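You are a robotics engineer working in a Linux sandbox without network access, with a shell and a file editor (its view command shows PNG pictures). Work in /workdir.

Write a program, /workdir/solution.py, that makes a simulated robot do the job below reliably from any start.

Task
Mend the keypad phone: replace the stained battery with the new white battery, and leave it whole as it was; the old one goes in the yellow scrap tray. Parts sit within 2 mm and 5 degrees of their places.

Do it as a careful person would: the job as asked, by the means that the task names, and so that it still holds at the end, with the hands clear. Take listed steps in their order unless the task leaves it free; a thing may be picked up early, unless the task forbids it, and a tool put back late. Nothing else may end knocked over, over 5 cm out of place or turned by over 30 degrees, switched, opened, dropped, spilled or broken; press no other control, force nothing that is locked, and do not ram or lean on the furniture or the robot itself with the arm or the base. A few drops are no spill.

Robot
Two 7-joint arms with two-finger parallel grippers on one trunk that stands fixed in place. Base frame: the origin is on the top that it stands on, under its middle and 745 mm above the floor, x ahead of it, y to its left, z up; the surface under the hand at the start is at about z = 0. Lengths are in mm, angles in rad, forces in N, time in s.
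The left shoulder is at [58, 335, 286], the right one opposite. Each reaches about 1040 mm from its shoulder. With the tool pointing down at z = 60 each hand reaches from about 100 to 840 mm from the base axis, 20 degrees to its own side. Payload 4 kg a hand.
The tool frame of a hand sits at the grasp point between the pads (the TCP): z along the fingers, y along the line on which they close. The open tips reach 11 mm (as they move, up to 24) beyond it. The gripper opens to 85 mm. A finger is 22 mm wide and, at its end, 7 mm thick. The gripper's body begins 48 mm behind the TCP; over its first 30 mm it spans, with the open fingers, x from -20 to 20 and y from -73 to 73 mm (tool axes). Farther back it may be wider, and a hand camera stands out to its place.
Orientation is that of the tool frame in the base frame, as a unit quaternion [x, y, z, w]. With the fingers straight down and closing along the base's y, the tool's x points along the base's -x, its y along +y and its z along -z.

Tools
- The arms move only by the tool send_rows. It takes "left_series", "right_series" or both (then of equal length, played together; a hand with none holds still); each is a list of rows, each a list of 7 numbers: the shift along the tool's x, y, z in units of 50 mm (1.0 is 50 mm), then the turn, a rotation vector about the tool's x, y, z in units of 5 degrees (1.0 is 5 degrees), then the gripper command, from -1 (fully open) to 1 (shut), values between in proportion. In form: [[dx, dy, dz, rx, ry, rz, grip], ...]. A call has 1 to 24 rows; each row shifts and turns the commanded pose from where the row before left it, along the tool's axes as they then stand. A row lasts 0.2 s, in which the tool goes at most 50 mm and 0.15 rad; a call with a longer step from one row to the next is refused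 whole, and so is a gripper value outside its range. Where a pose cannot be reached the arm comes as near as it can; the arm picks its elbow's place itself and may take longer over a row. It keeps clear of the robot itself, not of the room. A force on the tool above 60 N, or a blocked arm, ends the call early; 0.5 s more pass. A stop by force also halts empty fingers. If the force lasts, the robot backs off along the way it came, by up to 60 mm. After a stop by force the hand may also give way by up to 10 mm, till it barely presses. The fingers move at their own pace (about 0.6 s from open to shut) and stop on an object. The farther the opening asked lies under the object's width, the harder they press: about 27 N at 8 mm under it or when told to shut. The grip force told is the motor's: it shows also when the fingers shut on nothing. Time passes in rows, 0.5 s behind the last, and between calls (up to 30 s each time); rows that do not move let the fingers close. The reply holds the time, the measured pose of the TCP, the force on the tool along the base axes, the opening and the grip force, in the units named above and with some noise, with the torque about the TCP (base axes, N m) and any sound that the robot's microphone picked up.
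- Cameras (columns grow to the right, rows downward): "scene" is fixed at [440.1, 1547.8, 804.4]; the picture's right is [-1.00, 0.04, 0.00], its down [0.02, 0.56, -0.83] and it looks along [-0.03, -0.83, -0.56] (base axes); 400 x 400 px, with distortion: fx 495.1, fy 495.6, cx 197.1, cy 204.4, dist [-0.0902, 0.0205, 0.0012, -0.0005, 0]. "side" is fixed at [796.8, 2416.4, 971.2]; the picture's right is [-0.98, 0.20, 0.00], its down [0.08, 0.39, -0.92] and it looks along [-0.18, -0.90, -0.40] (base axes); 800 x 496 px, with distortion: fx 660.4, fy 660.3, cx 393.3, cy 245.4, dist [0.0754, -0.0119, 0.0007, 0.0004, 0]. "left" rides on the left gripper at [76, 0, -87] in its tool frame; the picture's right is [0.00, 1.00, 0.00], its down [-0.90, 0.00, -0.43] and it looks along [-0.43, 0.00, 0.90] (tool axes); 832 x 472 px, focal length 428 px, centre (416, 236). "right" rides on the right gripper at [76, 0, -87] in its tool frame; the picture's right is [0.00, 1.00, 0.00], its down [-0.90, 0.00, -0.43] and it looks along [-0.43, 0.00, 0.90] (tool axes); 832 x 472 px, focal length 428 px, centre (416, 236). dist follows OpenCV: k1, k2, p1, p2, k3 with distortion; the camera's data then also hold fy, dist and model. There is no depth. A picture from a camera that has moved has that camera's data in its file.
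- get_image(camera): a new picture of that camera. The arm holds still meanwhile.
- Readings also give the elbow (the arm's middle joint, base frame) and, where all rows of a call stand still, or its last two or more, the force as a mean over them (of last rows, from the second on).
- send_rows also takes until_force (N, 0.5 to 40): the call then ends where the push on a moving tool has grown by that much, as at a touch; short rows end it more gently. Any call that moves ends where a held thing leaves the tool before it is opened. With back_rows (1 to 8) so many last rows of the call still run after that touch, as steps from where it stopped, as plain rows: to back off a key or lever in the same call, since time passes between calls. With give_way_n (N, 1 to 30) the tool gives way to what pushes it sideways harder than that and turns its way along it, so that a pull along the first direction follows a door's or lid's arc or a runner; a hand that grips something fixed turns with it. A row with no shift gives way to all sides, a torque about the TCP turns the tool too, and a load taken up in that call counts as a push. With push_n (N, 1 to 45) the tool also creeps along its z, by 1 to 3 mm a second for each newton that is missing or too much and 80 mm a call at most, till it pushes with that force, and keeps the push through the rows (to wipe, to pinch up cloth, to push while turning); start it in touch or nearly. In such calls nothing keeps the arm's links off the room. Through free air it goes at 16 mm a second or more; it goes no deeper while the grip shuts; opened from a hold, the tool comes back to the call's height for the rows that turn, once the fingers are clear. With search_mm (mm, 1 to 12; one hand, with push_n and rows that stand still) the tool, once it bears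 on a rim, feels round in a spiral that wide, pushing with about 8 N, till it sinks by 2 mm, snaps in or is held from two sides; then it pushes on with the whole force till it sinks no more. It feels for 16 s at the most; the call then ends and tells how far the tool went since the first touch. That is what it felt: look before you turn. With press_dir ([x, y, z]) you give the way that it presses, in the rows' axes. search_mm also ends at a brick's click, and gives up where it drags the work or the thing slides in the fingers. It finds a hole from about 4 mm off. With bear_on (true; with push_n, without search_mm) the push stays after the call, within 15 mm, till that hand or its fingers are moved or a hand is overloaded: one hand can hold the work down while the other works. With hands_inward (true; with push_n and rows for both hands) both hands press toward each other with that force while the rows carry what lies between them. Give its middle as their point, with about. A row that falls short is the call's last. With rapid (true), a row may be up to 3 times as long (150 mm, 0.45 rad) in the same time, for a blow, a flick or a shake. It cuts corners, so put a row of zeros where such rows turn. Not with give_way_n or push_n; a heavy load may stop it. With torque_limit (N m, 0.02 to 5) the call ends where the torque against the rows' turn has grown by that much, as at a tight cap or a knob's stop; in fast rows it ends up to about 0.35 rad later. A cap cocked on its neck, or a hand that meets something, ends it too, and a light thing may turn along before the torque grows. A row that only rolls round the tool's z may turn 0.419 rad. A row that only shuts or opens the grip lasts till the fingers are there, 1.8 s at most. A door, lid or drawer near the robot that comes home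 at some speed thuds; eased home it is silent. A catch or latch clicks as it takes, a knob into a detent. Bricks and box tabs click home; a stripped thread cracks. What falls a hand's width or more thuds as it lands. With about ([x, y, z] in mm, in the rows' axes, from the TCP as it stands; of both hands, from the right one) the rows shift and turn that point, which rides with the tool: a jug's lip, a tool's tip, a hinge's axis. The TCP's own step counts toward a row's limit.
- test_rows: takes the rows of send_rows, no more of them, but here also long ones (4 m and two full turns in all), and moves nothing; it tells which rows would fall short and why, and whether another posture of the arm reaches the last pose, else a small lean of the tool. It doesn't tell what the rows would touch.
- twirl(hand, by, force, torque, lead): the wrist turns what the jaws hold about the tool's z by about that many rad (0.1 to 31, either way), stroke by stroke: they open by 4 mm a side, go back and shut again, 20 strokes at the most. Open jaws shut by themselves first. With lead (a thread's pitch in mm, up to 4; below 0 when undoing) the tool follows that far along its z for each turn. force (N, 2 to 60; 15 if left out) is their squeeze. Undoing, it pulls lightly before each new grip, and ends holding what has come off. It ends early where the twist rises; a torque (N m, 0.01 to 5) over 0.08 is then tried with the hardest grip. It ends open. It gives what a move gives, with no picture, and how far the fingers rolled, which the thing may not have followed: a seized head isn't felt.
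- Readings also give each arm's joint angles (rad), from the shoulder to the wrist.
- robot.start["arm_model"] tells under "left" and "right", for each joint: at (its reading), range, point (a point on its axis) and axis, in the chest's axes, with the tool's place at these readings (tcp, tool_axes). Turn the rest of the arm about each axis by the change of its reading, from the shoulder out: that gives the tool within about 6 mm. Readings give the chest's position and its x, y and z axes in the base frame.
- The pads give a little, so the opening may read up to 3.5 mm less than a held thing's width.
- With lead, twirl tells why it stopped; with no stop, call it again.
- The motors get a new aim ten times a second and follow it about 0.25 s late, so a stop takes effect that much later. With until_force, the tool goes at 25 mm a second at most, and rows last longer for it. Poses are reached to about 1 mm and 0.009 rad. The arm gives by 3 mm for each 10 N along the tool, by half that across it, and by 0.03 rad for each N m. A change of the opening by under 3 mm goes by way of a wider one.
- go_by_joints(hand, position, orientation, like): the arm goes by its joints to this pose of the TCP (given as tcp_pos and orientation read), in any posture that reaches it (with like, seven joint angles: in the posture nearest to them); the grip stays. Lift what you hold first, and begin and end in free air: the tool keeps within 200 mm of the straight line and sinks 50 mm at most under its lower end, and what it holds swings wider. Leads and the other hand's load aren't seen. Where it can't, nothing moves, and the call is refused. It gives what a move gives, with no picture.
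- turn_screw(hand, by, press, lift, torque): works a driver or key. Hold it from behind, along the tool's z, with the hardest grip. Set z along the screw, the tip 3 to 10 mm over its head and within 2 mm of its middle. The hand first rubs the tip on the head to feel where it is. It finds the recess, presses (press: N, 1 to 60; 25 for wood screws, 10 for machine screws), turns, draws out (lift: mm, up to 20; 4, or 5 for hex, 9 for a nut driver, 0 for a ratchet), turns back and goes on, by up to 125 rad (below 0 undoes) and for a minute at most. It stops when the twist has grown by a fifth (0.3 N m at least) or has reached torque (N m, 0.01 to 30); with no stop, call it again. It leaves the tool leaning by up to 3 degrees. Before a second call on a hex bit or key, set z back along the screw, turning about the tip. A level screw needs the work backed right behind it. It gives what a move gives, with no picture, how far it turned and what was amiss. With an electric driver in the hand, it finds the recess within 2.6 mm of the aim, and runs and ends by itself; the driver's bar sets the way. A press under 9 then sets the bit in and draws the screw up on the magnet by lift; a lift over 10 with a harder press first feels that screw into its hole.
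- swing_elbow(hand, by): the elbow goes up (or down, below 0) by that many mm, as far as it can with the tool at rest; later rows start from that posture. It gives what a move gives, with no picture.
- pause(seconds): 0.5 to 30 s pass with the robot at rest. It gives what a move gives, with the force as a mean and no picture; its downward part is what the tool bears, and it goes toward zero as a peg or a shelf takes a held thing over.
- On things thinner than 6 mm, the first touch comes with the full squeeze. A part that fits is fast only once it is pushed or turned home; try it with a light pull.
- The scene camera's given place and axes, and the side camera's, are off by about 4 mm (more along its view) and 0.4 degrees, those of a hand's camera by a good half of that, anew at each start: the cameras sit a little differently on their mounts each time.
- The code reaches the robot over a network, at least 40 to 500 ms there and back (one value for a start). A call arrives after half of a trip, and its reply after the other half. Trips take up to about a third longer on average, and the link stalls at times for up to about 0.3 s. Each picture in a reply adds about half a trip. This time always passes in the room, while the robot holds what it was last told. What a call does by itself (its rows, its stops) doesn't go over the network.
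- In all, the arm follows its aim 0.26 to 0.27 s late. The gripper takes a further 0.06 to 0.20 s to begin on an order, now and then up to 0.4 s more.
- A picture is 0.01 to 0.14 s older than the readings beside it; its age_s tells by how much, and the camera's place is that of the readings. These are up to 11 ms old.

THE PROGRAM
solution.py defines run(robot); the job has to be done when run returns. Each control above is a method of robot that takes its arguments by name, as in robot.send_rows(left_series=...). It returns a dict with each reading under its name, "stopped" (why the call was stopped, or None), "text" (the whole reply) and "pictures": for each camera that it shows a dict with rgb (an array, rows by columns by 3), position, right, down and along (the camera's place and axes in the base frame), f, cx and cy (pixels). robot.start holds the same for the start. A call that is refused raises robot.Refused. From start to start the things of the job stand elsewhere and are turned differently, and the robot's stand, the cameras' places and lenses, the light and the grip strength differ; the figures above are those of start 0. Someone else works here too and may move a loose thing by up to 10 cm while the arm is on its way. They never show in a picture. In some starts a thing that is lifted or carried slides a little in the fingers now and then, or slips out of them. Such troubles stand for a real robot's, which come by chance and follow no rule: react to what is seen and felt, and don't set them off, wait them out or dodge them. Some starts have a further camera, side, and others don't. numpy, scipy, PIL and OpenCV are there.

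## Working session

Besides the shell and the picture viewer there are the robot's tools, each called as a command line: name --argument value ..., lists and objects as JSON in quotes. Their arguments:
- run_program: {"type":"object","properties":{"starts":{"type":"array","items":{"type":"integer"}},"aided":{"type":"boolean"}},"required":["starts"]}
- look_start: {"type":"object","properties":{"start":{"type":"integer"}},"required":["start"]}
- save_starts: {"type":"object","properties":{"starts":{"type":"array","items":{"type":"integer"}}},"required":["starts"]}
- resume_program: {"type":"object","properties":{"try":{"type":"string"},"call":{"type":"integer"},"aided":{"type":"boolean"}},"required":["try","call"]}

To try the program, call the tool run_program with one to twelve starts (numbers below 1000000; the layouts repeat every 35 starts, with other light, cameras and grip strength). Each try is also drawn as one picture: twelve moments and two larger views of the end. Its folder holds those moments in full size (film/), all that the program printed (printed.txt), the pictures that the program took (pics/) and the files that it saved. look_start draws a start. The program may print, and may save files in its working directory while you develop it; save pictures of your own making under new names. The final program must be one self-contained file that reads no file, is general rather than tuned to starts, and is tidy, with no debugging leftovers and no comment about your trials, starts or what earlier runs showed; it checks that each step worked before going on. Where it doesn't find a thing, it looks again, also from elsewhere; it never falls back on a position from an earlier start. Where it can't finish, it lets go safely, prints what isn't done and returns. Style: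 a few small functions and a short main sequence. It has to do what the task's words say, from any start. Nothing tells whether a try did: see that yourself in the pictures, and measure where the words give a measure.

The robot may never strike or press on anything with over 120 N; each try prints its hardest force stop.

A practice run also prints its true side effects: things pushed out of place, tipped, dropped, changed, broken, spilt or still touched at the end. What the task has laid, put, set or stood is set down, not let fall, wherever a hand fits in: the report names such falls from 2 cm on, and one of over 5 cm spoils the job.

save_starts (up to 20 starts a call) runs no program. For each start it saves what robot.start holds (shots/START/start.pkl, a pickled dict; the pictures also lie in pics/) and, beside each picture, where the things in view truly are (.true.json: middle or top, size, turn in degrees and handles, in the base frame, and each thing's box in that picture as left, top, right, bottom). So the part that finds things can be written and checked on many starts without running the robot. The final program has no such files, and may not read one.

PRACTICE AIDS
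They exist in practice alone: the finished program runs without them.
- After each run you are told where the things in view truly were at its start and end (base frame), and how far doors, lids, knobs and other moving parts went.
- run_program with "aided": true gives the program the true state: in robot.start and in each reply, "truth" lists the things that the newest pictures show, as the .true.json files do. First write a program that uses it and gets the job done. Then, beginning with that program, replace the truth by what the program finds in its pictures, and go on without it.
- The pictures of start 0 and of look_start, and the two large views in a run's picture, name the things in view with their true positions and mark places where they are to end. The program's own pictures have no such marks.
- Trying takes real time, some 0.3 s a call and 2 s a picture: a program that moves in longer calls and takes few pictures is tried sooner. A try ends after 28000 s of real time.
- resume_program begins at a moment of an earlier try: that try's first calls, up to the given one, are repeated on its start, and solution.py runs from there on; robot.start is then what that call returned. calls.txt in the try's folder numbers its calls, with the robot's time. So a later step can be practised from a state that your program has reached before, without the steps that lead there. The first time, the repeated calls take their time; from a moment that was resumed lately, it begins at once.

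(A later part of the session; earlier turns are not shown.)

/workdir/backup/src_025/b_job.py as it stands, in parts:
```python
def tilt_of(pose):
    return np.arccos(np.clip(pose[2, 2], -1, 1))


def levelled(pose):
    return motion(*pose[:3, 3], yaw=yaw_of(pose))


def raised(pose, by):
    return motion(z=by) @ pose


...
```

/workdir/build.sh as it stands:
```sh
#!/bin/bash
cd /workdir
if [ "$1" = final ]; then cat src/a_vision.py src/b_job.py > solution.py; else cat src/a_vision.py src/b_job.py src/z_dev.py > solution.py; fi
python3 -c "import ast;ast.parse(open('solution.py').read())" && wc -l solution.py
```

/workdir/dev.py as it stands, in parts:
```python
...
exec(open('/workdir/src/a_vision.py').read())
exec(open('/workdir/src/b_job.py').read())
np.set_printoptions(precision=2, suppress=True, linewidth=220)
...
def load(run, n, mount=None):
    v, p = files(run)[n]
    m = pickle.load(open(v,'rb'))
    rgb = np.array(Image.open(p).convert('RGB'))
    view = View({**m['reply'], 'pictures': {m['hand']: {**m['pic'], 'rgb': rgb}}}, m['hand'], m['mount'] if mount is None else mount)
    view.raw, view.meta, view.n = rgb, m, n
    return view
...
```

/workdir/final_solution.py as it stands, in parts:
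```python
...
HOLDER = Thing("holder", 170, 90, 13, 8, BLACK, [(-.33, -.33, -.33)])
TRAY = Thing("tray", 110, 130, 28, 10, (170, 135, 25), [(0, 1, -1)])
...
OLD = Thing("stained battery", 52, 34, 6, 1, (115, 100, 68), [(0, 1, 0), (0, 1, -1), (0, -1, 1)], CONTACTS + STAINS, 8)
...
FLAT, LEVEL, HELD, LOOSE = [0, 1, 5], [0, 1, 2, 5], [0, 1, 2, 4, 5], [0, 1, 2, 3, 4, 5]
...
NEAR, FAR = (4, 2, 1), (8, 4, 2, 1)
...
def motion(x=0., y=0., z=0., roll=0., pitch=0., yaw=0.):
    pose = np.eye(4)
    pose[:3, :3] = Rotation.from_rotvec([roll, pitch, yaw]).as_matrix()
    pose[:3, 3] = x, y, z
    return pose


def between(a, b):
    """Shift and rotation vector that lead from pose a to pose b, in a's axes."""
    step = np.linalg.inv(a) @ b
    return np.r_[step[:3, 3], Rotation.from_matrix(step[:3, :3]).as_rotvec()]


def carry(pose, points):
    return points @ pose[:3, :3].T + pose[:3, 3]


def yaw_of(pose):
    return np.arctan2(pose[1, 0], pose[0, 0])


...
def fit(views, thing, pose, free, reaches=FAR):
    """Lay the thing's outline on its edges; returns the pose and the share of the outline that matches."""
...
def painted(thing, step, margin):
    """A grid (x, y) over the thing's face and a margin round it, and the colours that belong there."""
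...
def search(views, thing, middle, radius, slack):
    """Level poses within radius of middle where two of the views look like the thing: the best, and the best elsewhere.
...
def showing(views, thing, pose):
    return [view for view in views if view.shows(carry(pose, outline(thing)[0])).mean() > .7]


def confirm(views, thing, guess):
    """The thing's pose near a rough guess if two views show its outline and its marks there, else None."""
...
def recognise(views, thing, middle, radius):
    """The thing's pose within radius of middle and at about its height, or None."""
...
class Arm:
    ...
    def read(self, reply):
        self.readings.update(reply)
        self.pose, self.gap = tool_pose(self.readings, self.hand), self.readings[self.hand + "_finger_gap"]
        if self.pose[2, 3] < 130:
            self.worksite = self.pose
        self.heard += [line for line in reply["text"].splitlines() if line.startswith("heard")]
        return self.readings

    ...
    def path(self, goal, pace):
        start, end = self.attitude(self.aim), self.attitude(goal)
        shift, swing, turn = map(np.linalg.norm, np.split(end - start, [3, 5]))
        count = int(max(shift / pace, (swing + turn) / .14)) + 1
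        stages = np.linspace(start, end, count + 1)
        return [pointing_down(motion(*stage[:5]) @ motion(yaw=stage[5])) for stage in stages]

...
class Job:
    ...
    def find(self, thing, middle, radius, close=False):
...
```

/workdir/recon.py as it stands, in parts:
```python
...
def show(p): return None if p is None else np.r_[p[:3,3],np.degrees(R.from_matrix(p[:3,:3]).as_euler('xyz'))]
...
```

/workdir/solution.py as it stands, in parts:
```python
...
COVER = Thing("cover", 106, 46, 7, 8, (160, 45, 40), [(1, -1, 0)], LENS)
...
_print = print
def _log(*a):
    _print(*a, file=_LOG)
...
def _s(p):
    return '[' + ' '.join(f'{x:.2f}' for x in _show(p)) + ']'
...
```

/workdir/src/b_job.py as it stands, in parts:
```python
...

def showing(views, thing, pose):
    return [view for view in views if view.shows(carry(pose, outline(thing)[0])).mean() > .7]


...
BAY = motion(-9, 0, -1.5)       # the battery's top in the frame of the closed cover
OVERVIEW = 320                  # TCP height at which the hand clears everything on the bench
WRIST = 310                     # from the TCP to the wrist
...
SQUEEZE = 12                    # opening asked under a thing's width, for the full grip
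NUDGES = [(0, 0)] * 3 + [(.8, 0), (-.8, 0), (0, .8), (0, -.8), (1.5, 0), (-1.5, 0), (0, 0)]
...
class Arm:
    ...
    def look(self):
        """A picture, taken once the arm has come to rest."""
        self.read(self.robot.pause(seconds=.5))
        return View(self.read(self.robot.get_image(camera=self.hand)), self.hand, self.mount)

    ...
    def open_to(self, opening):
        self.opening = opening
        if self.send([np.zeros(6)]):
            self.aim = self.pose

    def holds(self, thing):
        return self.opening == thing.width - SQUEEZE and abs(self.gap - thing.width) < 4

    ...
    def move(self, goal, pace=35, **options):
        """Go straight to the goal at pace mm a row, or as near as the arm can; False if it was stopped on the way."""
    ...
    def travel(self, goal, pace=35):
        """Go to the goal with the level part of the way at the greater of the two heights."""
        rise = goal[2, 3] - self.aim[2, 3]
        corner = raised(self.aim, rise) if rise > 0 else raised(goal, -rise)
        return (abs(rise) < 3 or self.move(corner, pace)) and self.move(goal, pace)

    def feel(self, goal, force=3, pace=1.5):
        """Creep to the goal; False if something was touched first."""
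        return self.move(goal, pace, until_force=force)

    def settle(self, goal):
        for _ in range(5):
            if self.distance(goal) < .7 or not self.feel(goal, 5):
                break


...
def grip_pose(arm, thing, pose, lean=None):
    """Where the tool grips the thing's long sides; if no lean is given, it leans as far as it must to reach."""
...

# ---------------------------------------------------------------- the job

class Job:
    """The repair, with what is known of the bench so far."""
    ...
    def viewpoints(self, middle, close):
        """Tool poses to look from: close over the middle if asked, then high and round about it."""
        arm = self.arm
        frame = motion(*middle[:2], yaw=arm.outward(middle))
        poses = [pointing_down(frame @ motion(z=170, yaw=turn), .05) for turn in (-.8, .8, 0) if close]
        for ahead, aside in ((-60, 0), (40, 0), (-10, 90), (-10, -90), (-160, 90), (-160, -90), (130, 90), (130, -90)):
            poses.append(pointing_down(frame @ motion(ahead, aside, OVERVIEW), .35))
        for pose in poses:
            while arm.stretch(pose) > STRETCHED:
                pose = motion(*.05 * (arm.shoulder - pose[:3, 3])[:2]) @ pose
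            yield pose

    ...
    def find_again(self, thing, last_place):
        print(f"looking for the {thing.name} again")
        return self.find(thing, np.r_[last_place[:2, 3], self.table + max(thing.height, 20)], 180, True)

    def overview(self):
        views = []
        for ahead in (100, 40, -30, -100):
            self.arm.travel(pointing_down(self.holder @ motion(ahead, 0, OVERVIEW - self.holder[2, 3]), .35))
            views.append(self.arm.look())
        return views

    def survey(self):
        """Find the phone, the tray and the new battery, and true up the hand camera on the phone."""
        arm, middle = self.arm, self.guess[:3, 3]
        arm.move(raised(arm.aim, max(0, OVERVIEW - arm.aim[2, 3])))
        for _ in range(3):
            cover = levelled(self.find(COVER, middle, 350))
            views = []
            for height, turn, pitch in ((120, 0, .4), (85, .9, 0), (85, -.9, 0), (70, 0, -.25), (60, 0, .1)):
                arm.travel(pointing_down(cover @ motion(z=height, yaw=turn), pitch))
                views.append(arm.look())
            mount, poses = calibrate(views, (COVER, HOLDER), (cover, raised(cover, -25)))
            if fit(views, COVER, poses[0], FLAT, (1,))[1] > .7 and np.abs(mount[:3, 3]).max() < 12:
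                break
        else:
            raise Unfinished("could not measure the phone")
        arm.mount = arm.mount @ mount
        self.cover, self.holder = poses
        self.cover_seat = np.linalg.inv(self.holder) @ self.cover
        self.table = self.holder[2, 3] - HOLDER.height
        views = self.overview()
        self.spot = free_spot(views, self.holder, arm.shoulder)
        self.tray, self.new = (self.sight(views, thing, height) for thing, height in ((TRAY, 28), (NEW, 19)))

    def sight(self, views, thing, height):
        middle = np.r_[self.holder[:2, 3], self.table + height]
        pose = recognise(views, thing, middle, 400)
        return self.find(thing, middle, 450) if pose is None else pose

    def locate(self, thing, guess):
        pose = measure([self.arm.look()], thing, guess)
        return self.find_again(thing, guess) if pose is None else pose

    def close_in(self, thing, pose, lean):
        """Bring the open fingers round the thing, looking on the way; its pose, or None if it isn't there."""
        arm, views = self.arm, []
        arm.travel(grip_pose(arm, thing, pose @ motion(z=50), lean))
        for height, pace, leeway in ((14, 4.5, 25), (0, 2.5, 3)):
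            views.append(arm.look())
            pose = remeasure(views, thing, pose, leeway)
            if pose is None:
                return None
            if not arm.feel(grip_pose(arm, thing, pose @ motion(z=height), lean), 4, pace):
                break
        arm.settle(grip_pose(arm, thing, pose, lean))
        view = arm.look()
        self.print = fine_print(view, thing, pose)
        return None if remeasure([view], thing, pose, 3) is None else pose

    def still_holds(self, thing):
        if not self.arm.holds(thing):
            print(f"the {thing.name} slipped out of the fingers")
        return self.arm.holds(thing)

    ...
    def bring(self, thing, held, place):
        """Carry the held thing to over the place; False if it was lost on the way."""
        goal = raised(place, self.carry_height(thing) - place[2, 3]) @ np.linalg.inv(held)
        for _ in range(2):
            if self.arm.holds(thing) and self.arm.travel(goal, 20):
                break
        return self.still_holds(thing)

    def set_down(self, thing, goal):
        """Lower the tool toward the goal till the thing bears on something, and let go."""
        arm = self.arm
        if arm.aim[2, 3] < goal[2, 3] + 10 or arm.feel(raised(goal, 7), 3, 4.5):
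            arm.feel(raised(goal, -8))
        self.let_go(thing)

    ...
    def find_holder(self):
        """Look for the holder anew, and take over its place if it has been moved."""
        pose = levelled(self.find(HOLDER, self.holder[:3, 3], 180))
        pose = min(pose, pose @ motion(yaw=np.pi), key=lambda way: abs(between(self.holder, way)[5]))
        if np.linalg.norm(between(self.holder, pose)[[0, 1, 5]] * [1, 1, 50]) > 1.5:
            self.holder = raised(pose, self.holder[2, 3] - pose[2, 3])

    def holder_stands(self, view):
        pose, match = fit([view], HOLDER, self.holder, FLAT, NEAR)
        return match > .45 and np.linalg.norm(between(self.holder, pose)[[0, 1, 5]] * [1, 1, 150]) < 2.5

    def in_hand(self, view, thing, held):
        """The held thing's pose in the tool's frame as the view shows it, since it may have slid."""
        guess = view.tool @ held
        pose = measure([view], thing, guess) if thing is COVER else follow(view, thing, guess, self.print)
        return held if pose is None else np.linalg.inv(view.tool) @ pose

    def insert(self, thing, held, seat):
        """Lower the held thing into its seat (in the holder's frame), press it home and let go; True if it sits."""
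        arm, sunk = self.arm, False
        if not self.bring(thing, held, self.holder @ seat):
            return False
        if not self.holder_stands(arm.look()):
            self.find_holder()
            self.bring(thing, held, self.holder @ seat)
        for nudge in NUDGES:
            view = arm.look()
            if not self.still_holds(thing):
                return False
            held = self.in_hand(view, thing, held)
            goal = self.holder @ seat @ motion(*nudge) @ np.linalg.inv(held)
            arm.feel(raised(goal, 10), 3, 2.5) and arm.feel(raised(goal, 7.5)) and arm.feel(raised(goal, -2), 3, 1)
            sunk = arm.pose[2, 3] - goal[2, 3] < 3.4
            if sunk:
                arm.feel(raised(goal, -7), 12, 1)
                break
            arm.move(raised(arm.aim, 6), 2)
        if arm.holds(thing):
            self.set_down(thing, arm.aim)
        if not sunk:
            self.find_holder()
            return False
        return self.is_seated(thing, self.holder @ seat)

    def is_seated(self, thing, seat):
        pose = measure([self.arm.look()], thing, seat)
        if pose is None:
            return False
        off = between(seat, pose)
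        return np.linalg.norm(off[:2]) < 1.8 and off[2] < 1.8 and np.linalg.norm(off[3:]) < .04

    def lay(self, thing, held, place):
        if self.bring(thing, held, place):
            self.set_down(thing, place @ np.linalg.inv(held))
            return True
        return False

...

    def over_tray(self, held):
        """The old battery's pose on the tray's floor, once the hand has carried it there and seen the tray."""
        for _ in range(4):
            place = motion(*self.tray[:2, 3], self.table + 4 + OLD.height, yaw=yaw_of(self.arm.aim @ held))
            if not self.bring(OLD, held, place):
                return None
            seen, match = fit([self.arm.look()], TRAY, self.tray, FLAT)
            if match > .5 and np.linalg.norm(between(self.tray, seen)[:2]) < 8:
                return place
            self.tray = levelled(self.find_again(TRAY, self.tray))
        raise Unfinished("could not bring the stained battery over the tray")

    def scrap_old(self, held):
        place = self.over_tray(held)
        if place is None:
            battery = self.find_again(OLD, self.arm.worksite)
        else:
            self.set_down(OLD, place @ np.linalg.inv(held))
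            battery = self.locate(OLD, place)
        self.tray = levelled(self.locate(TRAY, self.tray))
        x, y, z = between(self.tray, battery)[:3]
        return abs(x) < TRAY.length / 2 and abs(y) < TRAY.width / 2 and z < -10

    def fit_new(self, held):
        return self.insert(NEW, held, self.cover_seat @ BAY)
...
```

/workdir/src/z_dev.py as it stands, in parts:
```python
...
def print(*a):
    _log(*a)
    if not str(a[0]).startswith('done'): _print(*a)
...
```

View /workdir/v1.png

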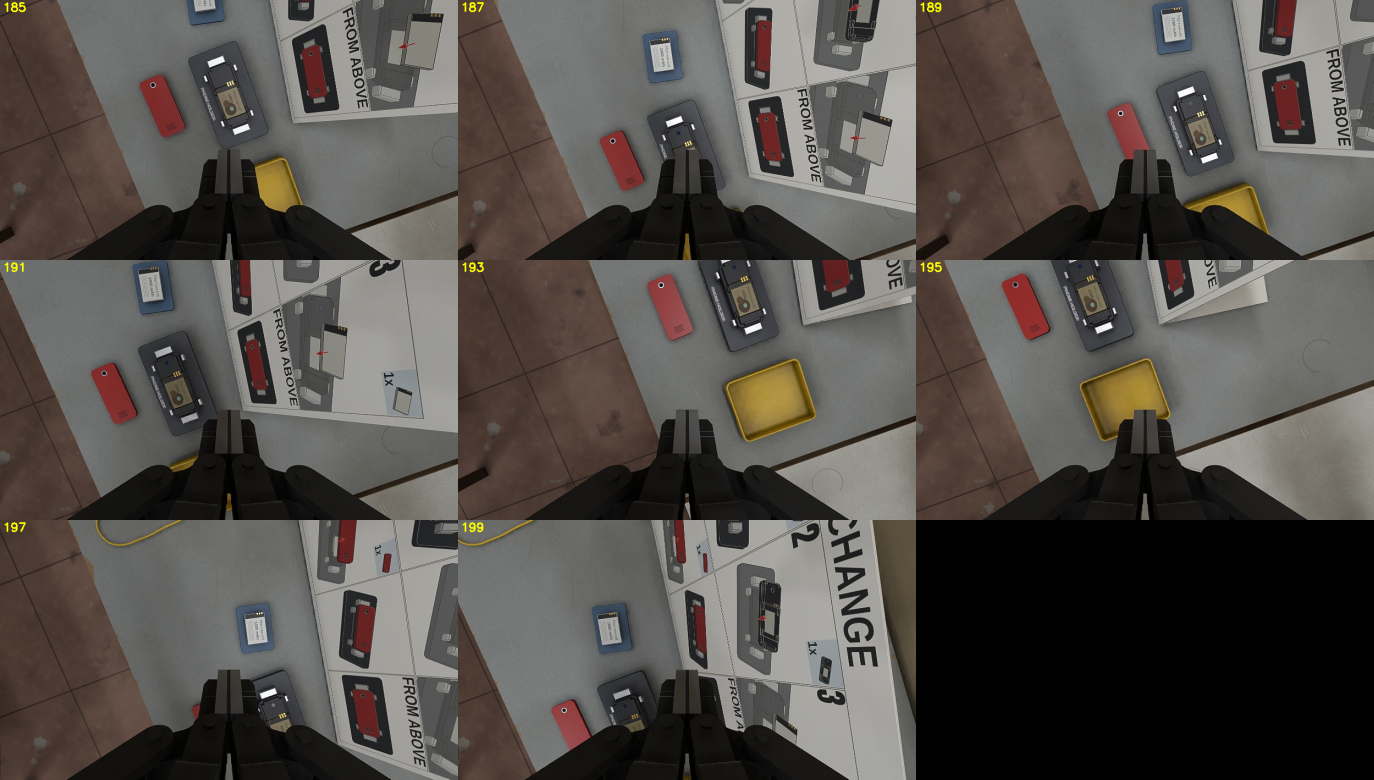

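```bash
cd /workdir && cat > t_holder3.py <<'E'
from dev import *
import re, sys
from multiprocessing import Pool
def search2(views, thing, middle, radius, slack, kind):
    step = max(thing.width / 20, radius / 250)
    tint = np.float32(thing.tints[-1])
    def rim(a): return 30*np.tanh((a - cv2.GaussianBlur(a, (0, 0), 1.5)) / 3)
    def blob(a): return 30*np.tanh((a - cv2.GaussianBlur(a, (0, 0), 8)) / 10)
    def blob4(a): return 30*np.tanh((a - cv2.GaussianBlur(a, (0, 0), 4)) / 6)
    def dark(a): return 30*np.tanh((a - 30) / 10)
    tell={'rim':rim,'blob':blob,'blob4':blob4,'dark':dark,'plain':lambda a:a}[kind]
    pic = painted(thing, step, 3 * step)[2] @ tint
    template = tell(pic + (110 if kind=='dark' else 0))
    template = (template - template.mean()) / template.std() / template.size
    images, finds = [view.rgb @ tint - np.median(view.rgb @ tint) for view in views], []
    for yaw in np.radians(np.arange(0, 180, 6)):
        frame, scores = motion(*middle, yaw=yaw), []
        for view, image in zip(views, images):
            plan = tell(view.plan(image, frame, radius, step))
            mean, square = (cv2.blur(plan ** n, template.shape[::-1], borderType=cv2.BORDER_CONSTANT) for n in (1, 2))
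            score = cv2.filter2D(plan, -1, template, borderType=cv2.BORDER_CONSTANT)/np.sqrt(abs(square - mean ** 2) + 100)
            scores.append(.2 * score + .8 * cv2.dilate(score, np.ones((2 * round(slack / step) + 1,) * 2)))
        score = np.sort(scores, 0)[-2:].sum(0)
        for _ in range(2):
            _, peak, _, cell = cv2.minMaxLoc(score)
            finds.append((peak, frame @ motion(*np.multiply(cell, step) - radius)))
            cv2.circle(score, cell, round(thing.width / step), -2, cv2.FILLED)
    finds.sort(key=lambda find: -find[0])
    second = next(f for f in finds if np.linalg.norm((f[1] - finds[0][1])[:2, 3]) > .9 * thing.width)
    return finds[0][1], second[1]
KINDS=('rim','blob','blob4','dark','plain')
def one(d):
    run=d.split('/')[-1]; L=open(d+'/log.txt').read()
    c=re.findall(r"CAL \[(.*?)\] \['\[(.*?)\]', '\[(.*?)\]'\]", L)
    if not c: return run,[]
    h=np.array(c[-1][2].split(),float); H=motion(*h[:3],yaw=np.radians(h[5]))
    out=[]
    sets=[[int(x) for x in re.findall(r'(\d+) LOOK overview',L)][2:4],
          [int(x) for x in re.findall(r'(\d+) LOOK find<find_again',L)][:2],
          [int(x) for x in re.findall(r'(\d+) LOOK find<find_holder',L)][2:4]]
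    for k,ns in enumerate(sets):
        if len(ns)<2: continue
        vs=[load(run,n) for n in ns]
        if len(showing(vs,HOLDER,H))<2: continue
        def good(p): return p is not None and np.hypot(*(p[:2,3]-h[:2]))<4
        out.append((k,[int(any(good(confirm(vs,HOLDER,g)) for g in search2(vs,HOLDER,h[:3]+[30,-40,0],180,4,kind))) for kind in KINDS]+[int(good(confirm(vs,HOLDER,H)))]))
    return run,out
if __name__=='__main__':
    tot={}
    with Pool(2) as P:
        for run,out in P.imap(one,sorted(d for r in ('028','030','031','032','037') for d in glob.glob(f'/workdir/runs/{r}_*') if os.path.exists(d+'/log.txt'))):
            for k,r in out:
                tot.setdefault(k,[]).append(r)
                if sum(r)<6: print(run,k,r,flush=True)
    for k in tot: print(k,len(tot[k]),np.sum(tot[k],0))
E
OMP_NUM_THREADS=1 timeout 560 python3 t_holder3.py | tail -40
```

```text
028_start1 0 [1, 0, 0, 1, 0, 1]
028_start12 0 [1, 0, 0, 1, 0, 1]
028_start20 0 [1, 0, 0, 0, 0, 1]
028_start3 0 [1, 0, 0, 0, 0, 1]
028_start31 0 [1, 0, 0, 0, 0, 1]
028_start33 0 [1, 0, 0, 0, 0, 1]
028_start6 0 [1, 0, 0, 1, 0, 1]
028_start9 0 [1, 0, 0, 1, 0, 1]
037_start2 0 [1, 0, 0, 0, 0, 1]
037_start3 0 [1, 0, 0, 0, 0, 1]
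037_start3 1 [1, 1, 1, 1, 0, 1]
037_start91 0 [1, 0, 0, 1, 0, 1]
037_start91 1 [1, 1, 1, 1, 0, 1]
037_start97 0 [1, 0, 0, 0, 0, 1]
037_start97 1 [1, 0, 0, 1, 0, 1]
0 12 [12  0  0  5  0 12]
1 3 [3 2 2 3 0 3]
```

```bash
cd /workdir && cat > t_holder4.py <<'E'
from t_holder3 import *
run='037_start97'
H=motion(463,520,13.5,yaw=np.radians(45))
for ns in ((185,187),(185,187,189),(187,189,191),(189,191),(185,189),(140,142),(140,142,144),(142,144,146)):
    vs=[load(run,n) for n in ns]
    print(ns,len(showing(vs,HOLDER,H)),'track',show(confirm(vs,HOLDER,H)),fit(showing(vs,HOLDER,H),HOLDER,H,FLAT)[1])
    for kind in ('rim','dark'):
        a,b=search2(vs,HOLDER,H[:3,3],180,4,kind); print('   ',kind,show(a)[[0,1,5]],show(b)[[0,1,5]], confirm(vs,HOLDER,a) is not None)
E
python3 t_holder4.py; ls -d runs/*/log.txt | cut -c6-8 | sort | uniq -c | tr '\n' ' '
```

```text
(185, 187) 1 track None 1.0
    rim [549.94 377.36  36.  ] [504.67 477.96  36.  ] False
    dark [557.23 382.65  36.  ] [335.11 453.21 114.  ] False
(185, 187, 189) 1 track None 1.0
    rim [469.69 513.98  48.  ] [553.59 380.01  36.  ] False
    dark [290.44 539.88 120.  ] [557.23 382.65  36.  ] False
     12 013      12 014       1 015      12 016      12 017       3 018       4 019       3 020      12 021       1 022       1 023      12 024      12 025       1 026      12 027       8 028       2 033       4 034       4 037       4 038 Traceback (most recent call last):
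  File "/workdir/t_holder4.py", line 6, in <module>
    print(ns,len(showing(vs,HOLDER,H)),'track',show(confirm(vs,HOLDER,H)),fit(showing(vs,HOLDER,H),HOLDER,H,FLAT)[1])
                                                                          ~~~^^^^^^^^^^^^^^^^^^^^^^^^^^^^^^^^^^^^
  File "<string>", line 201, in fit
ValueError: min() iterable argument is empty
```

```bash
cd /workdir && cat > t_holder5.py <<'E'
from dev import *
import re, sys
from multiprocessing import Pool
def one(d):
    run=d.split('/')[-1]; L=open(d+'/log.txt').read()
    c=re.findall(r"CAL \[(.*?)\] \['\[(.*?)\]', '\[(.*?)\]'\]", L)
    if not c: return run,None,[]
    h=np.array(c[-1][2].split(),float); H=motion(*h[:3],yaw=np.radians(h[5]))
    rng=np.random.default_rng(1)
    ns=[int(x) for x in re.findall(r'(\d+) LOOK overview',L)][:4]
    found=None
    if len(ns)==4:
        p=recognise([load(run,n) for n in ns],HOLDER,h[:3]+[40,-30,0],400)
        found=99 if p is None else float(np.hypot(*(p[:2,3]-h[:2])))
    rows=[]
    for n,who in re.findall(r'(\d+) LOOK (insert<fit_\w+)',L):
        v=load(run,int(n))
        for far in (0,3,6,9,15,30,60):
            a=rng.uniform(0,7); G=H@motion(far*np.cos(a),far*np.sin(a),yaw=rng.normal(0,.004*min(far,10)))
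            r=[]
            for reaches in (NEAR,FAR):
                p,m=fit([v],HOLDER,G,FLAT,reaches); e=between(H,p)
                r+= [m, np.linalg.norm(e[[0,1,5]]*[1,1,50]), np.linalg.norm(between(G,p)[[0,1,5]]*[1,1,150])]
            rows.append([who.endswith('cover'),far]+r)
    return run,found,rows
if __name__=='__main__':
    R=[];F=[]
    with Pool(2) as P:
        for run,f,rows in P.imap(one,sorted(d for r in ('025','027','028','033','034') for d in glob.glob(f'/workdir/runs/{r}_*') if os.path.exists(d+'/log.txt'))):
            R+=rows; F.append(f)
    print(np.round([f for f in F if f is not None],1)); np.save('/tmp/hold.npy',R)
E
OMP_NUM_THREADS=1 timeout 570 python3 t_holder5.py; python3 - <<'E'
import numpy as np
R=np.load('/tmp/hold.npy'); np.set_printoptions(precision=2,suppress=True)
for c in (0,1):
  for far in (0,3,6,9,15,30,60):
    r=R[(R[:,0]==c)&(R[:,1]==far)]
    usefar=r[:,5]>r[:,2]+.15; m=np.where(usefar,r[:,5],r[:,2]); e=np.where(usefar,r[:,6],r[:,3])
    ok=e<2
    print(c,far,len(r),'right',ok.sum(),'match of right',np.percentile(m[ok],[0,5,50]) if ok.any() else '','err',np.percentile(e[ok],[50,100]) if ok.any() else '','| match of wrong',np.percentile(m[~ok],[50,90,100]) if (~ok).any() else '')
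E
```

```text
[ 0.5  0.4  0.4  0.2  0.2  0.2  1.3  0.1  0.4  0.5  0.3  0.4  0.2  0.1  0.3  0.3  0.3 99.   0.9  0.5  0.2  0.7  0.5  0.1  0.3  0.2  0.2  0.4  0.3  0.6  0.3  0.3  0.6  1.   0.2  0.3  0.1  0.4]
0 0 78 right 78 match of right [1. 1. 1.] err [0.32 0.99] | match of wrong 
0 3 78 right 78 match of right [1. 1. 1.] err [0.32 1.  ] | match of wrong 
0 6 78 right 78 match of right [1. 1. 1.] err [0.32 0.99] | match of wrong 
0 9 78 right 32 match of right [1. 1. 1.] err [0.32 1.  ] | match of wrong [0.44 0.92 0.97]
0 15 78 right 0 match of right  err  | match of wrong [0.46 0.72 0.76]
0 30 78 right 0 match of right  err  | match of wrong [0.21 0.31 0.38]
0 60 78 right 0 match of right  err  | match of wrong [0.19 0.26 0.3 ]
1 0 82 right 82 match of right [0.71 0.73 0.81] err [0.34 1.77] | match of wrong 
1 3 82 right 78 match of right [0.73 0.74 0.81] err [0.31 1.76] | match of wrong [0.78 0.79 0.79]
1 6 82 right 46 match of right [0.73 0.74 0.81] err [0.29 1.6 ] | match of wrong [0.8  0.82 0.91]
1 9 82 right 17 match of right [0.73 0.74 0.78] err [0.19 1.7 ] | match of wrong [0.81 0.83 0.83]
1 15 82 right 0 match of right  err  | match of wrong [0.2  0.27 0.71]
1 30 82 right 0 match of right  err  | match of wrong [0.08 0.18 0.54]
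1 60 82 right 0 match of right  err  | match of wrong [0.08 0.15 0.34]
```

```bash
cd /workdir && python3 - <<'E'
p='src/b_job.py'; s=open(p).read()
def rep(a,b):
    global s
    assert s.count(a)==1,(s.count(a),a)
    s=s.replace(a,b)

rep('''def showing(views, thing, pose):''','''def stands(view, thing, pose, leeway):
    """Whether the view shows a big thing, which may be half hidden, within leeway of this pose."""
    (near, near_match), (far, far_match) = (fit([view], thing, pose, FLAT, reaches) for reaches in (NEAR, FAR))
    off = between(pose, far if far_match > near_match + .15 else near)
    return max(near_match, far_match) > .45 and np.linalg.norm(off[FLAT] * [1, 1, 150]) < leeway


def showing(views, thing, pose):''')

rep('''OVERVIEW = 320 ''','''CLAMPS = np.array([[x, y, 14] for x in (-40, 40) for y in (-27, 27)])    # the holder's side clamps, in its frame
OVERVIEW = 320 ''')

rep('''# ---------------------------------------------------------------- the job
''','''def off_the_clamps(holder, thing, pose):
    """The least shift of the grip along the thing that keeps both fingers off the holder's side clamps."""
    x, y, _ = carry(np.linalg.inv(pose) @ holder, CLAMPS).T
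    in_the_way = x[abs(abs(y) - thing.width / 2 - 6) < 13]
    shifts = sorted(range(-21, 22), key=abs)
    return motion(next((shift for shift in shifts if all(abs(in_the_way - shift) > 20)), 0))


# ---------------------------------------------------------------- the job
''')

rep('''    def close_in(self, thing, pose, lean):
        """Bring the open fingers round the thing, looking on the way; its pose, or None if it isn't there."""
        arm, views = self.arm, []
        arm.travel(grip_pose(arm, thing, pose @ motion(z=50), lean))
''','''    def close_in(self, thing, pose, shift, lean):
        """Bring the open fingers round the thing, looking on the way; its pose, or None if it isn't there."""
        arm, views = self.arm, []
        arm.travel(grip_pose(arm, thing, pose @ shift @ motion(z=50), lean))
''')
rep('''            if not arm.feel(grip_pose(arm, thing, pose @ motion(z=height), lean), 4, pace):
                break
        arm.settle(grip_pose(arm, thing, pose, lean))
''','''            if not arm.feel(grip_pose(arm, thing, pose @ shift @ motion(z=height), lean), 4, pace):
                break
        arm.settle(grip_pose(arm, thing, pose @ shift, lean))
''')
rep('''        arm = self.arm
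        arm.open_to(thing.width + 14)
        pose = self.close_in(thing, pose, lean)
        if pose is None:
            return None
        grip = grip_pose(arm, thing, pose, lean)
        for play in (7, 2):
''','''        arm, shift = self.arm, off_the_clamps(self.holder, thing, pose)
        wide, *narrower = (14, 7, 2) if tilt_of(pose) < .15 else (7, 2)
        arm.open_to(thing.width + wide)
        pose = self.origin = self.close_in(thing, pose, shift, lean)
        if pose is None:
            return None
        grip = grip_pose(arm, thing, pose @ shift, lean)
        for play in narrower:
''')

rep('''        pose = levelled(self.find(HOLDER, self.holder[:3, 3], 180))
''','''        views = self.overview()
        pose = confirm(views, HOLDER, self.holder)
        pose = levelled(self.sight(views, HOLDER, HOLDER.height) if pose is None else pose)
''')
rep('''[[0, 1, 5]] * [1, 1, 50]) > 1.5''','''[FLAT] * [1, 1, 50]) > 1.5''')
rep('''    def holder_stands(self, view):
        pose, match = fit([view], HOLDER, self.holder, FLAT, NEAR)
        return match > .45 and np.linalg.norm(between(self.holder, pose)[[0, 1, 5]] * [1, 1, 150]) < 2.5

''','')
a=s.index('    def insert(self'); b=s.index('    def is_seated')
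s=s[:a]+'''    def press_in(self, thing, held, seat):
        """Lower the held thing into its seat, trying a little to each side, press it home and let go."""
        arm = self.arm
        for nudge in NUDGES:
            view = arm.look()
            if not self.still_holds(thing):
                return
            held = self.in_hand(view, thing, held)
            goal = seat @ motion(*nudge) @ np.linalg.inv(held)
            arm.feel(raised(goal, 10), 3, 2.5) and arm.feel(raised(goal, 7.5)) and arm.feel(raised(goal, -2), 3, 1)
            if arm.pose[2, 3] - goal[2, 3] < 3.4:
                arm.feel(raised(goal, -7), 12, 1)
                break
            arm.move(raised(arm.aim, 6), 2)
        if arm.holds(thing):
            self.set_down(thing, arm.aim)

    def insert(self, thing, held, seat):
        """Fit the held thing into its seat (in the holder's frame); True if it sits there."""
        seat = self.holder @ seat
        if not self.bring(thing, held, seat):
            return False
        if stands(self.arm.look(), HOLDER, self.holder, 2.5):
            self.press_in(thing, held, seat)
            if self.is_seated(thing, seat):
                return True
        else:
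            self.lay(thing, held, self.origin)
        self.find_holder()
        return False

'''+s[b:]
a=s.index('    def over_tray(self'); b=s.index('        self.tray = levelled(self.locate(TRAY, self.tray))')
s=s[:a]+'''    def scrap_old(self, held):
        place = motion(*self.tray[:2, 3], self.table + 4 + OLD.height, yaw=yaw_of(self.arm.aim @ held))
        if not self.bring(OLD, held, place):
            battery = self.find_again(OLD, self.arm.worksite)
        elif stands(self.arm.look(), TRAY, self.tray, 12):
            self.set_down(OLD, place @ np.linalg.inv(held))
            battery = self.locate(OLD, place)
        else:
            self.lay(OLD, held, self.origin)
            self.tray = levelled(self.find_again(TRAY, self.tray))
            return False
'''+s[b:]
open(p,'w').write(s)
E
cat > t_stands.py <<'E'
from dev import *
import re
from multiprocessing import Pool
def one(d):
    run=d.split('/')[-1]; L=open(d+'/log.txt').read(); out=[]
    c=re.findall(r"CAL \[(.*?)\] \['\[(.*?)\]', '\[(.*?)\]'\]", L)
    if not c: return out
    h=np.array(c[-1][2].split(),float); H=motion(*h[:3],yaw=np.radians(h[5]))
    for n in re.findall(r'(\d+) LOOK insert<fit_\w+',L):
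        out.append(('H',stands(load(run,int(n)),HOLDER,H,2.5),run,n))
    m=re.search(r'(\d+) LOOK over_tray',L)
    if m:
        t=[x for x in re.findall(r'FIT tray \[[\d, ]+\] free4 match ([\d.]+) \[(.*?)\]',L[:m.start()]) if float(x[0])>.65][-1]
        t=np.array(t[1].split(),float); T=motion(*t[:3],yaw=np.radians(t[5])); v=load(run,int(m[1]))
        out.append(('T',stands(v,TRAY,T,12),run,m[1],[round(fit([v],TRAY,T,FLAT,r)[1],2) for r in (NEAR,FAR)], stands(v,TRAY,T,5), sum(stands(v,TRAY,T@motion(30*np.cos(a),30*np.sin(a)),12) for a in range(6))))
    return out
if __name__=='__main__':
    with Pool(2) as P: R=sum(P.map(one,sorted(d for r in ('021','025','027','028','033','034') for d in glob.glob(f'/workdir/runs/{r}_*') if os.path.exists(d+'/log.txt'))),[])
    print(len(R),[r for r in R if not r[1]]); T=[r for r in R if r[0]=='T']; print(sorted(max(r[4]) for r in T)[:12], sum(r[5] for r in T), len(T), sum(r[6] for r in T))
E
OMP_NUM_THREADS=1 timeout 570 python3 t_stands.py; cat src/y_drop.py
```

```text
251 []
[np.float64(0.61), np.float64(0.61), np.float64(0.61), np.float64(0.61), np.float64(0.63), np.float64(0.64), np.float64(0.64), np.float64(0.65), np.float64(0.65), np.float64(0.65), np.float64(0.65), np.float64(0.68)] 41 43 40


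# ---- practice harness: lets go of each part once, somewhere on its carry
_rng = np.random.default_rng(int(_tm.time() * 1000) % 2**31)
_bring, _transfer = Job.bring, Job.transfer
def _transfer2(self, thing, pose, put):
    self.drop_next = True
    return _transfer(self, thing, pose, put)
def _bring2(self, thing, held, place):
    if self.drop_next:
        self.drop_next = False
        arm = self.arm
        goal = raised(place, self.carry_height(thing) - place[2, 3]) @ np.linalg.inv(held)
        path = arm.path(goal, 20)
        steps = [between(a, b) for a, b in zip(path, path[1:])][:24]
        k = int(_rng.integers(0, max(1, len(steps) - 1)))
        steps = steps[:k + 3]
        rows = [[*map(float, s / ([50] * 3 + [np.radians(5)] * 3)), 1 - 2 * (arm.opening if i < k else thing.width + 8) / 85] for i, s in enumerate(steps)]
        r = arm.read(arm.robot.send_rows(**{arm.hand + "_series": rows})); _N['call'] += 1
        arm.aim = arm.pose
        arm.open_to(arm.opening)
        _log('     DROPPED', thing.name, k, len(path) - 1)
    return _bring(self, thing, held, place)
Job.bring, Job.transfer = _bring2, _transfer2
```

```bash
cd /workdir && python3 - <<'E'
p='src/b_job.py'; s=open(p).read()
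def rep(a,b):
    global s
    assert s.count(a)==1,(s.count(a),a)
    s=s.replace(a,b)
rep('max(near_match, far_match) > .45','max(near_match, far_match) > .55')
a=s.index('    def press_in(self'); b=s.index('    def is_seated')
s=s[:a]+'''    def press_in(self, thing, held, seat):
        """Lower the held thing into its seat, trying a little to each side, and let go; True if it was pressed home."""
        arm = self.arm
        for nudge in NUDGES:
            view = arm.look()
            if not self.still_holds(thing):
                return False
            held = self.in_hand(view, thing, held)
            goal = seat @ motion(*nudge) @ np.linalg.inv(held)
            arm.feel(raised(goal, 10), 3, 2.5) and arm.feel(raised(goal, 7.5)) and arm.feel(raised(goal, -2), 3, 1)
            sunk = arm.pose[2, 3] - goal[2, 3] < 3.4
            if sunk:
                arm.feel(raised(goal, -7), 12, 1)
                break
            arm.move(raised(arm.aim, 6), 2)
        if arm.holds(thing):
            self.set_down(thing, arm.aim)
        return sunk

    def insert(self, thing, held, seat):
        """Fit the held thing into its seat (in the holder's frame); True if it sits there."""
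        seat = self.holder @ seat
        if not self.bring(thing, held, seat):
            return False
        if not stands(self.arm.look(), HOLDER, self.holder, 2.5):
            self.lay(thing, held, self.origin)
        elif self.press_in(thing, held, seat) and self.is_seated(thing, seat):
            return True
        self.find_holder()
        return False

'''+s[b:]
open(p,'w').write(s)
E
cat > src/y_many.py <<'E'

# ---- practice harness: lets go of each part several times along its carry
_rng = np.random.default_rng(int(_tm.time() * 1000) % 2**31)
_transfer, _pick = Job.transfer, Job.pick
_DROPS = {'lay_cover_aside': 4, 'scrap_old': 3, 'fit_new': 3, 'fit_cover': 2}
def _pick2(self, thing, pose, lean=None):
    self.tries += 1
    held = _pick(self, thing, pose, lean)
    _log('     PICK', thing.name, _s(np.linalg.inv(self.holder) @ pose), 'shift', off_the_clamps(self.holder, thing, pose)[0, 3], held is not None)
    return held
def _transfer2(self, thing, pose, put):
    arm, name = self.arm, put.__name__
    phone = self.holder @ self.cover_seat @ (np.eye(4) if thing is COVER else BAY)
    other = {'lay_cover_aside': self.spot, 'fit_cover': self.spot, 'fit_new': self.new,
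             'scrap_old': motion(*self.tray[:3, 3], yaw=yaw_of(phone))}[name]
    def drop(held):
        far = np.linalg.norm(between(phone, other)[:2])
        share = _rng.uniform(.05, .9) if _rng.random() < .5 or thing is OLD else _rng.uniform(15, 75) / far
        turn = (yaw_of(other) - yaw_of(phone) + np.pi) % (2 * np.pi) - np.pi
        place = motion(*phone[:3, 3] + share * (other - phone)[:3, 3] + _rng.normal(0, 3, 3), yaw=yaw_of(phone) + share * turn + _rng.normal(0, .05))
        if self.bring(thing, held, place):
            arm.open_to(thing.width + 8); arm.open_to(thing.width - SQUEEZE)
        _log('     DROPPED', thing.name, 'after', self.tries, 'tries'); self.tries = 0
        return True
    self.tries = 0
    for _ in range(_DROPS[name]):
        _transfer(self, thing, pose, drop)
        pose = self.find_again(thing, arm.worksite)
    _transfer(self, thing, pose, put)
    _log('     PLACED', thing.name, 'after', self.tries, 'tries')
Job.transfer, Job.pick = _transfer2, _pick2
def print(*a):
    _log(*a)
    if not str(a[0]).startswith(('done', 'looking')): _print(*a)
E
cat > picks.py <<'E'
import sys,glob,re
tot=bad=0
for d in sorted(glob.glob(f'runs/{sys.argv[1]}_start*'), key=lambda d: int(d.split('start')[1])):
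    L=open(d+'/log.txt').read().split('\n'); print('==',d.split('start')[1],[l for l in L if l.startswith('stopped')]); ep=[]; n=0; ev=''
    for l in L:
        m=re.match(r'\s+(\d+) ',l)
        if m: n=m[1]
        if 'open_to<drag_clear' in l and 'gap 0' in l: ev+=' DRAG'
        if 'stopped' in l and 'TOUCH' not in l and 'left the tool' not in l and m: ev+=' STOP'
        if 'LOOK overview<find_holder' in l and 'HOLDER' not in ev: ev+=' HOLDER'
        if 'slipped' in l: ev+=' SLIP'
        if 'PICK' in l:
            ep.append(f'{n} '+re.sub(r'\.\d\d','',l.strip()[5:])+ev); ev=''
        if 'DROPPED' in l or 'PLACED' in l:
            tot+=1
            if len(ep)>1 or 'STOP' in ''.join(ep)+ev:
                bad+=1; print('  '+'\n     '.join(ep[:8]), ev, '...' if len(ep)>8 else '')
            ep=[]; ev=''
    if ep: print('  UNFINISHED '+'\n     '.join(ep[:6]),len(ep))
print(tot,'episodes',bad,'with more than one try')
E
./build.sh && cat src/y_many.py >> solution.py
```

```text
949 solution.py
```

run_program --starts '[91,97,2,3,1,12]' --aided true

```text
start 91: the program ran to its end; ended at 738 s after 501 calls; force stops 0; side effects: none; picture: runs/039_start91/film.png
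truly, at the start (base frame, mm): white battery middle [435.0, 680.0, 16.0], turned -174.0 degrees; keypad phone middle [463.0, 520.0, 30.0], turned -135.0 degrees; red battery cover middle [463.0, 520.0, 35.0], turned -135.0 degrees; yellow scrap tray top [325.0, 396.0, 4.0], turned -135.0 degrees; iron phone holder middle [463.0, 520.0, 15.0], turned -135.0 degrees; battery rest middle [435.0, 680.0, 7.0], turned -174.0 degrees; battery leaflet middle [642.0, 357.0, 133.0], turned -117.0 degrees; scrap tray middle [325.0, 396.0, 14.0], turned -135.0 degrees; small yellow plug middle [771.0, 769.0, 4.0], turned -135.0 degrees
truly, at the end (base frame, mm): white battery middle [457.0, 513.0, 34.0], turned -135.0 degrees; keypad phone middle [463.0, 520.0, 30.0], turned -135.0 degrees; red battery cover middle [463.0, 520.0, 35.0], turned -135.0 degrees; stained battery middle [325.0, 396.0, 7.0], turned -137.0 degrees; yellow scrap tray top [323.0, 395.0, 4.0], turned -135.0 degrees; iron phone holder middle [463.0, 520.0, 15.0], turned -135.0 degrees; battery rest middle [435.0, 680.0, 7.0], turned -174.0 degrees; battery leaflet middle [642.0, 357.0, 133.0], turned -117.0 degrees; scrap tray middle [323.0, 395.0, 14.0], turned -135.0 degrees; small yellow plug middle [771.0, 769.0, 4.0], turned -135.0 degrees

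start 97: the program ran to its end; ended at 1444 s after 709 calls; force stops 0; side effects: none; picture: runs/039_start97/film.png
truly, at the start (base frame, mm): white battery middle [598.0, 628.0, 16.0], turned -148.0 degrees; keypad phone middle [463.0, 520.0, 30.0], turned -135.0 degrees; red battery cover middle [463.0, 520.0, 35.0], turned -135.0 degrees; yellow scrap tray top [325.0, 396.0, 4.0], turned -135.0 degrees; iron phone holder middle [463.0, 520.0, 15.0], turned -135.0 degrees; battery leaflet middle [693.0, 444.0, 133.0], turned -143.0 degrees; scrap tray middle [325.0, 396.0, 14.0], turned -135.0 degrees; battery rest middle [598.0, 628.0, 7.0], turned -148.0 degrees
truly, at the end (base frame, mm): white battery middle [457.0, 514.0, 34.0], turned -135.0 degrees; keypad phone middle [463.0, 520.0, 30.0], turned -135.0 degrees; red battery cover middle [463.0, 520.0, 35.0], turned -135.0 degrees; stained battery middle [342.0, 381.0, 7.0], turned -134.0 degrees; yellow scrap tray top [341.0, 380.0, 4.0], turned -122.0 degrees; iron phone holder middle [463.0, 520.0, 15.0], turned -135.0 degrees; battery rest middle [601.0, 629.0, 7.0], turned -146.0 degrees; battery leaflet middle [694.0, 444.0, 133.0], turned -143.0 degrees; scrap tray middle [341.0, 380.0, 14.0], turned -122.0 degrees; small yellow plug middle [771.0, 769.0, 4.0], turned -135.0 degrees
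the cover slipped out of the fingers

start 2: the program ran to its end; ended at 688 s after 294 calls; force stops 0; side effects: none; picture: runs/039_start2/film.png
truly, at the start (base frame, mm): white battery middle [637.0, 618.0, 16.0], turned -100.0 degrees; keypad phone middle [463.0, 520.0, 30.0], turned -135.0 degrees; red battery cover middle [463.0, 520.0, 35.0], turned -135.0 degrees; yellow scrap tray top [325.0, 396.0, 4.0], turned -135.0 degrees; iron phone holder middle [463.0, 520.0, 15.0], turned -135.0 degrees; scrap tray middle [325.0, 396.0, 14.0], turned -135.0 degrees; battery leaflet middle [686.0, 350.0, 133.0], turned -138.0 degrees; battery rest middle [637.0, 618.0, 7.0], turned -100.0 degrees
truly, at the end (base frame, mm): white battery middle [637.0, 618.0, 16.0], turned -100.0 degrees; keypad phone middle [463.0, 520.0, 30.0], turned -135.0 degrees; red battery cover middle [349.0, 573.0, 4.0], turned -135.0 degrees; stained battery middle [388.0, 442.0, 17.0], turned 45.0 degrees; yellow scrap tray top [325.0, 396.0, 4.0], turned -135.0 degrees; battery leaflet middle [686.0, 350.0, 133.0], turned -138.0 degrees; iron phone holder middle [463.0, 520.0, 15.0], turned -135.0 degrees; battery rest middle [637.0, 618.0, 7.0], turned -100.0 degrees; scrap tray middle [325.0, 396.0, 14.0], turned -135.0 degrees
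the cover slipped out of the fingers
the cover slipped out of the fingers
the cover slipped out of the fingers
stopped: could not find the stained battery; not done: put the stained battery in the tray, fit the white battery, snap the cover on

start 3: the program ran to its end; ended at 951 s after 675 calls; force stops 0; side effects: none; picture: runs/039_start3/film.png
truly, at the start (base frame, mm): white battery middle [443.0, 658.0, 16.0], turned -149.0 degrees; keypad phone middle [463.0, 520.0, 30.0], turned -135.0 degrees; red battery cover middle [463.0, 520.0, 35.0], turned -135.0 degrees; yellow scrap tray top [325.0, 396.0, 4.0], turned -135.0 degrees; iron phone holder middle [463.0, 520.0, 15.0], turned -135.0 degrees; scrap tray middle [325.0, 396.0, 14.0], turned -135.0 degrees; battery rest middle [443.0, 658.0, 7.0], turned -149.0 degrees; battery leaflet middle [709.0, 423.0, 133.0], turned -123.0 degrees
truly, at the end (base frame, mm): white battery middle [457.0, 514.0, 34.0], turned -135.0 degrees; keypad phone middle [463.0, 520.0, 30.0], turned -135.0 degrees; red battery cover middle [463.0, 520.0, 35.0], turned -135.0 degrees; stained battery middle [325.0, 395.0, 7.0], turned -135.0 degrees; yellow scrap tray top [324.0, 395.0, 4.0], turned -135.0 degrees; iron phone holder middle [463.0, 520.0, 15.0], turned -135.0 degrees; battery rest middle [440.0, 660.0, 7.0], turned -152.0 degrees; scrap tray middle [324.0, 395.0, 14.0], turned -135.0 degrees; battery leaflet middle [709.0, 423.0, 133.0], turned -123.0 degrees; small yellow plug middle [771.0, 769.0, 4.0], turned -135.0 degrees

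start 1: the program ran to its end; ended at 1387 s after 770 calls; force stops 0; side effects: none; picture: runs/039_start1/film.png
truly, at the start (base frame, mm): white battery middle [773.0, -441.0, 16.0], turned 132.0 degrees; keypad phone middle [625.0, -428.0, 30.0], turned 135.0 degrees; red battery cover middle [625.0, -428.0, 35.0], turned 135.0 degrees; yellow scrap tray top [502.0, -290.0, 4.0], turned 135.0 degrees; battery leaflet middle [452.0, -606.0, 133.0], turned 119.0 degrees; scrap tray middle [502.0, -290.0, 14.0], turned 135.0 degrees; iron phone holder middle [625.0, -428.0, 15.0], turned 135.0 degrees
truly, at the end (base frame, mm): white battery middle [619.0, -422.0, 34.0], turned 135.0 degrees; keypad phone middle [625.0, -428.0, 30.0], turned 135.0 degrees; red battery cover middle [625.0, -428.0, 35.0], turned 135.0 degrees; stained battery middle [502.0, -292.0, 7.0], turned -25.0 degrees; yellow scrap tray top [500.0, -287.0, 4.0], turned 134.0 degrees; iron phone holder middle [625.0, -428.0, 15.0], turned 135.0 degrees; battery rest middle [775.0, -442.0, 7.0], turned 132.0 degrees; scrap tray middle [500.0, -287.0, 14.0], turned 134.0 degrees; battery leaflet middle [452.0, -606.0, 133.0], turned 119.0 degrees; small yellow plug middle [875.0, -736.0, 4.0], turned 135.0 degrees

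start 12: the program ran to its end; ended at 838 s after 572 calls; force stops 0; side effects: none; picture: runs/039_start12/film.png
truly, at the start (base frame, mm): white battery middle [587.0, 497.0, 16.0], turned -150.0 degrees; keypad phone middle [463.0, 520.0, 30.0], turned -135.0 degrees; red battery cover middle [463.0, 520.0, 35.0], turned -135.0 degrees; yellow scrap tray top [325.0, 396.0, 4.0], turned -135.0 degrees; iron phone holder middle [463.0, 520.0, 15.0], turned -135.0 degrees; battery rest middle [587.0, 497.0, 7.0], turned -150.0 degrees; scrap tray middle [325.0, 396.0, 14.0], turned -135.0 degrees; battery leaflet middle [670.0, 330.0, 133.0], turned -128.0 degrees
truly, at the end (base frame, mm): white battery middle [456.0, 513.0, 34.0], turned -135.0 degrees; keypad phone middle [463.0, 520.0, 30.0], turned -135.0 degrees; red battery cover middle [463.0, 520.0, 35.0], turned -135.0 degrees; stained battery middle [326.0, 397.0, 7.0], turned -136.0 degrees; yellow scrap tray top [325.0, 396.0, 4.0], turned -135.0 degrees; iron phone holder middle [463.0, 520.0, 15.0], turned -135.0 degrees; battery rest middle [586.0, 482.0, 7.0], turned -150.0 degrees; scrap tray middle [325.0, 396.0, 14.0], turned -135.0 degrees; battery leaflet middle [670.0, 330.0, 133.0], turned -128.0 degrees; small yellow plug middle [771.0, 769.0, 4.0], turned -135.0 degrees
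```

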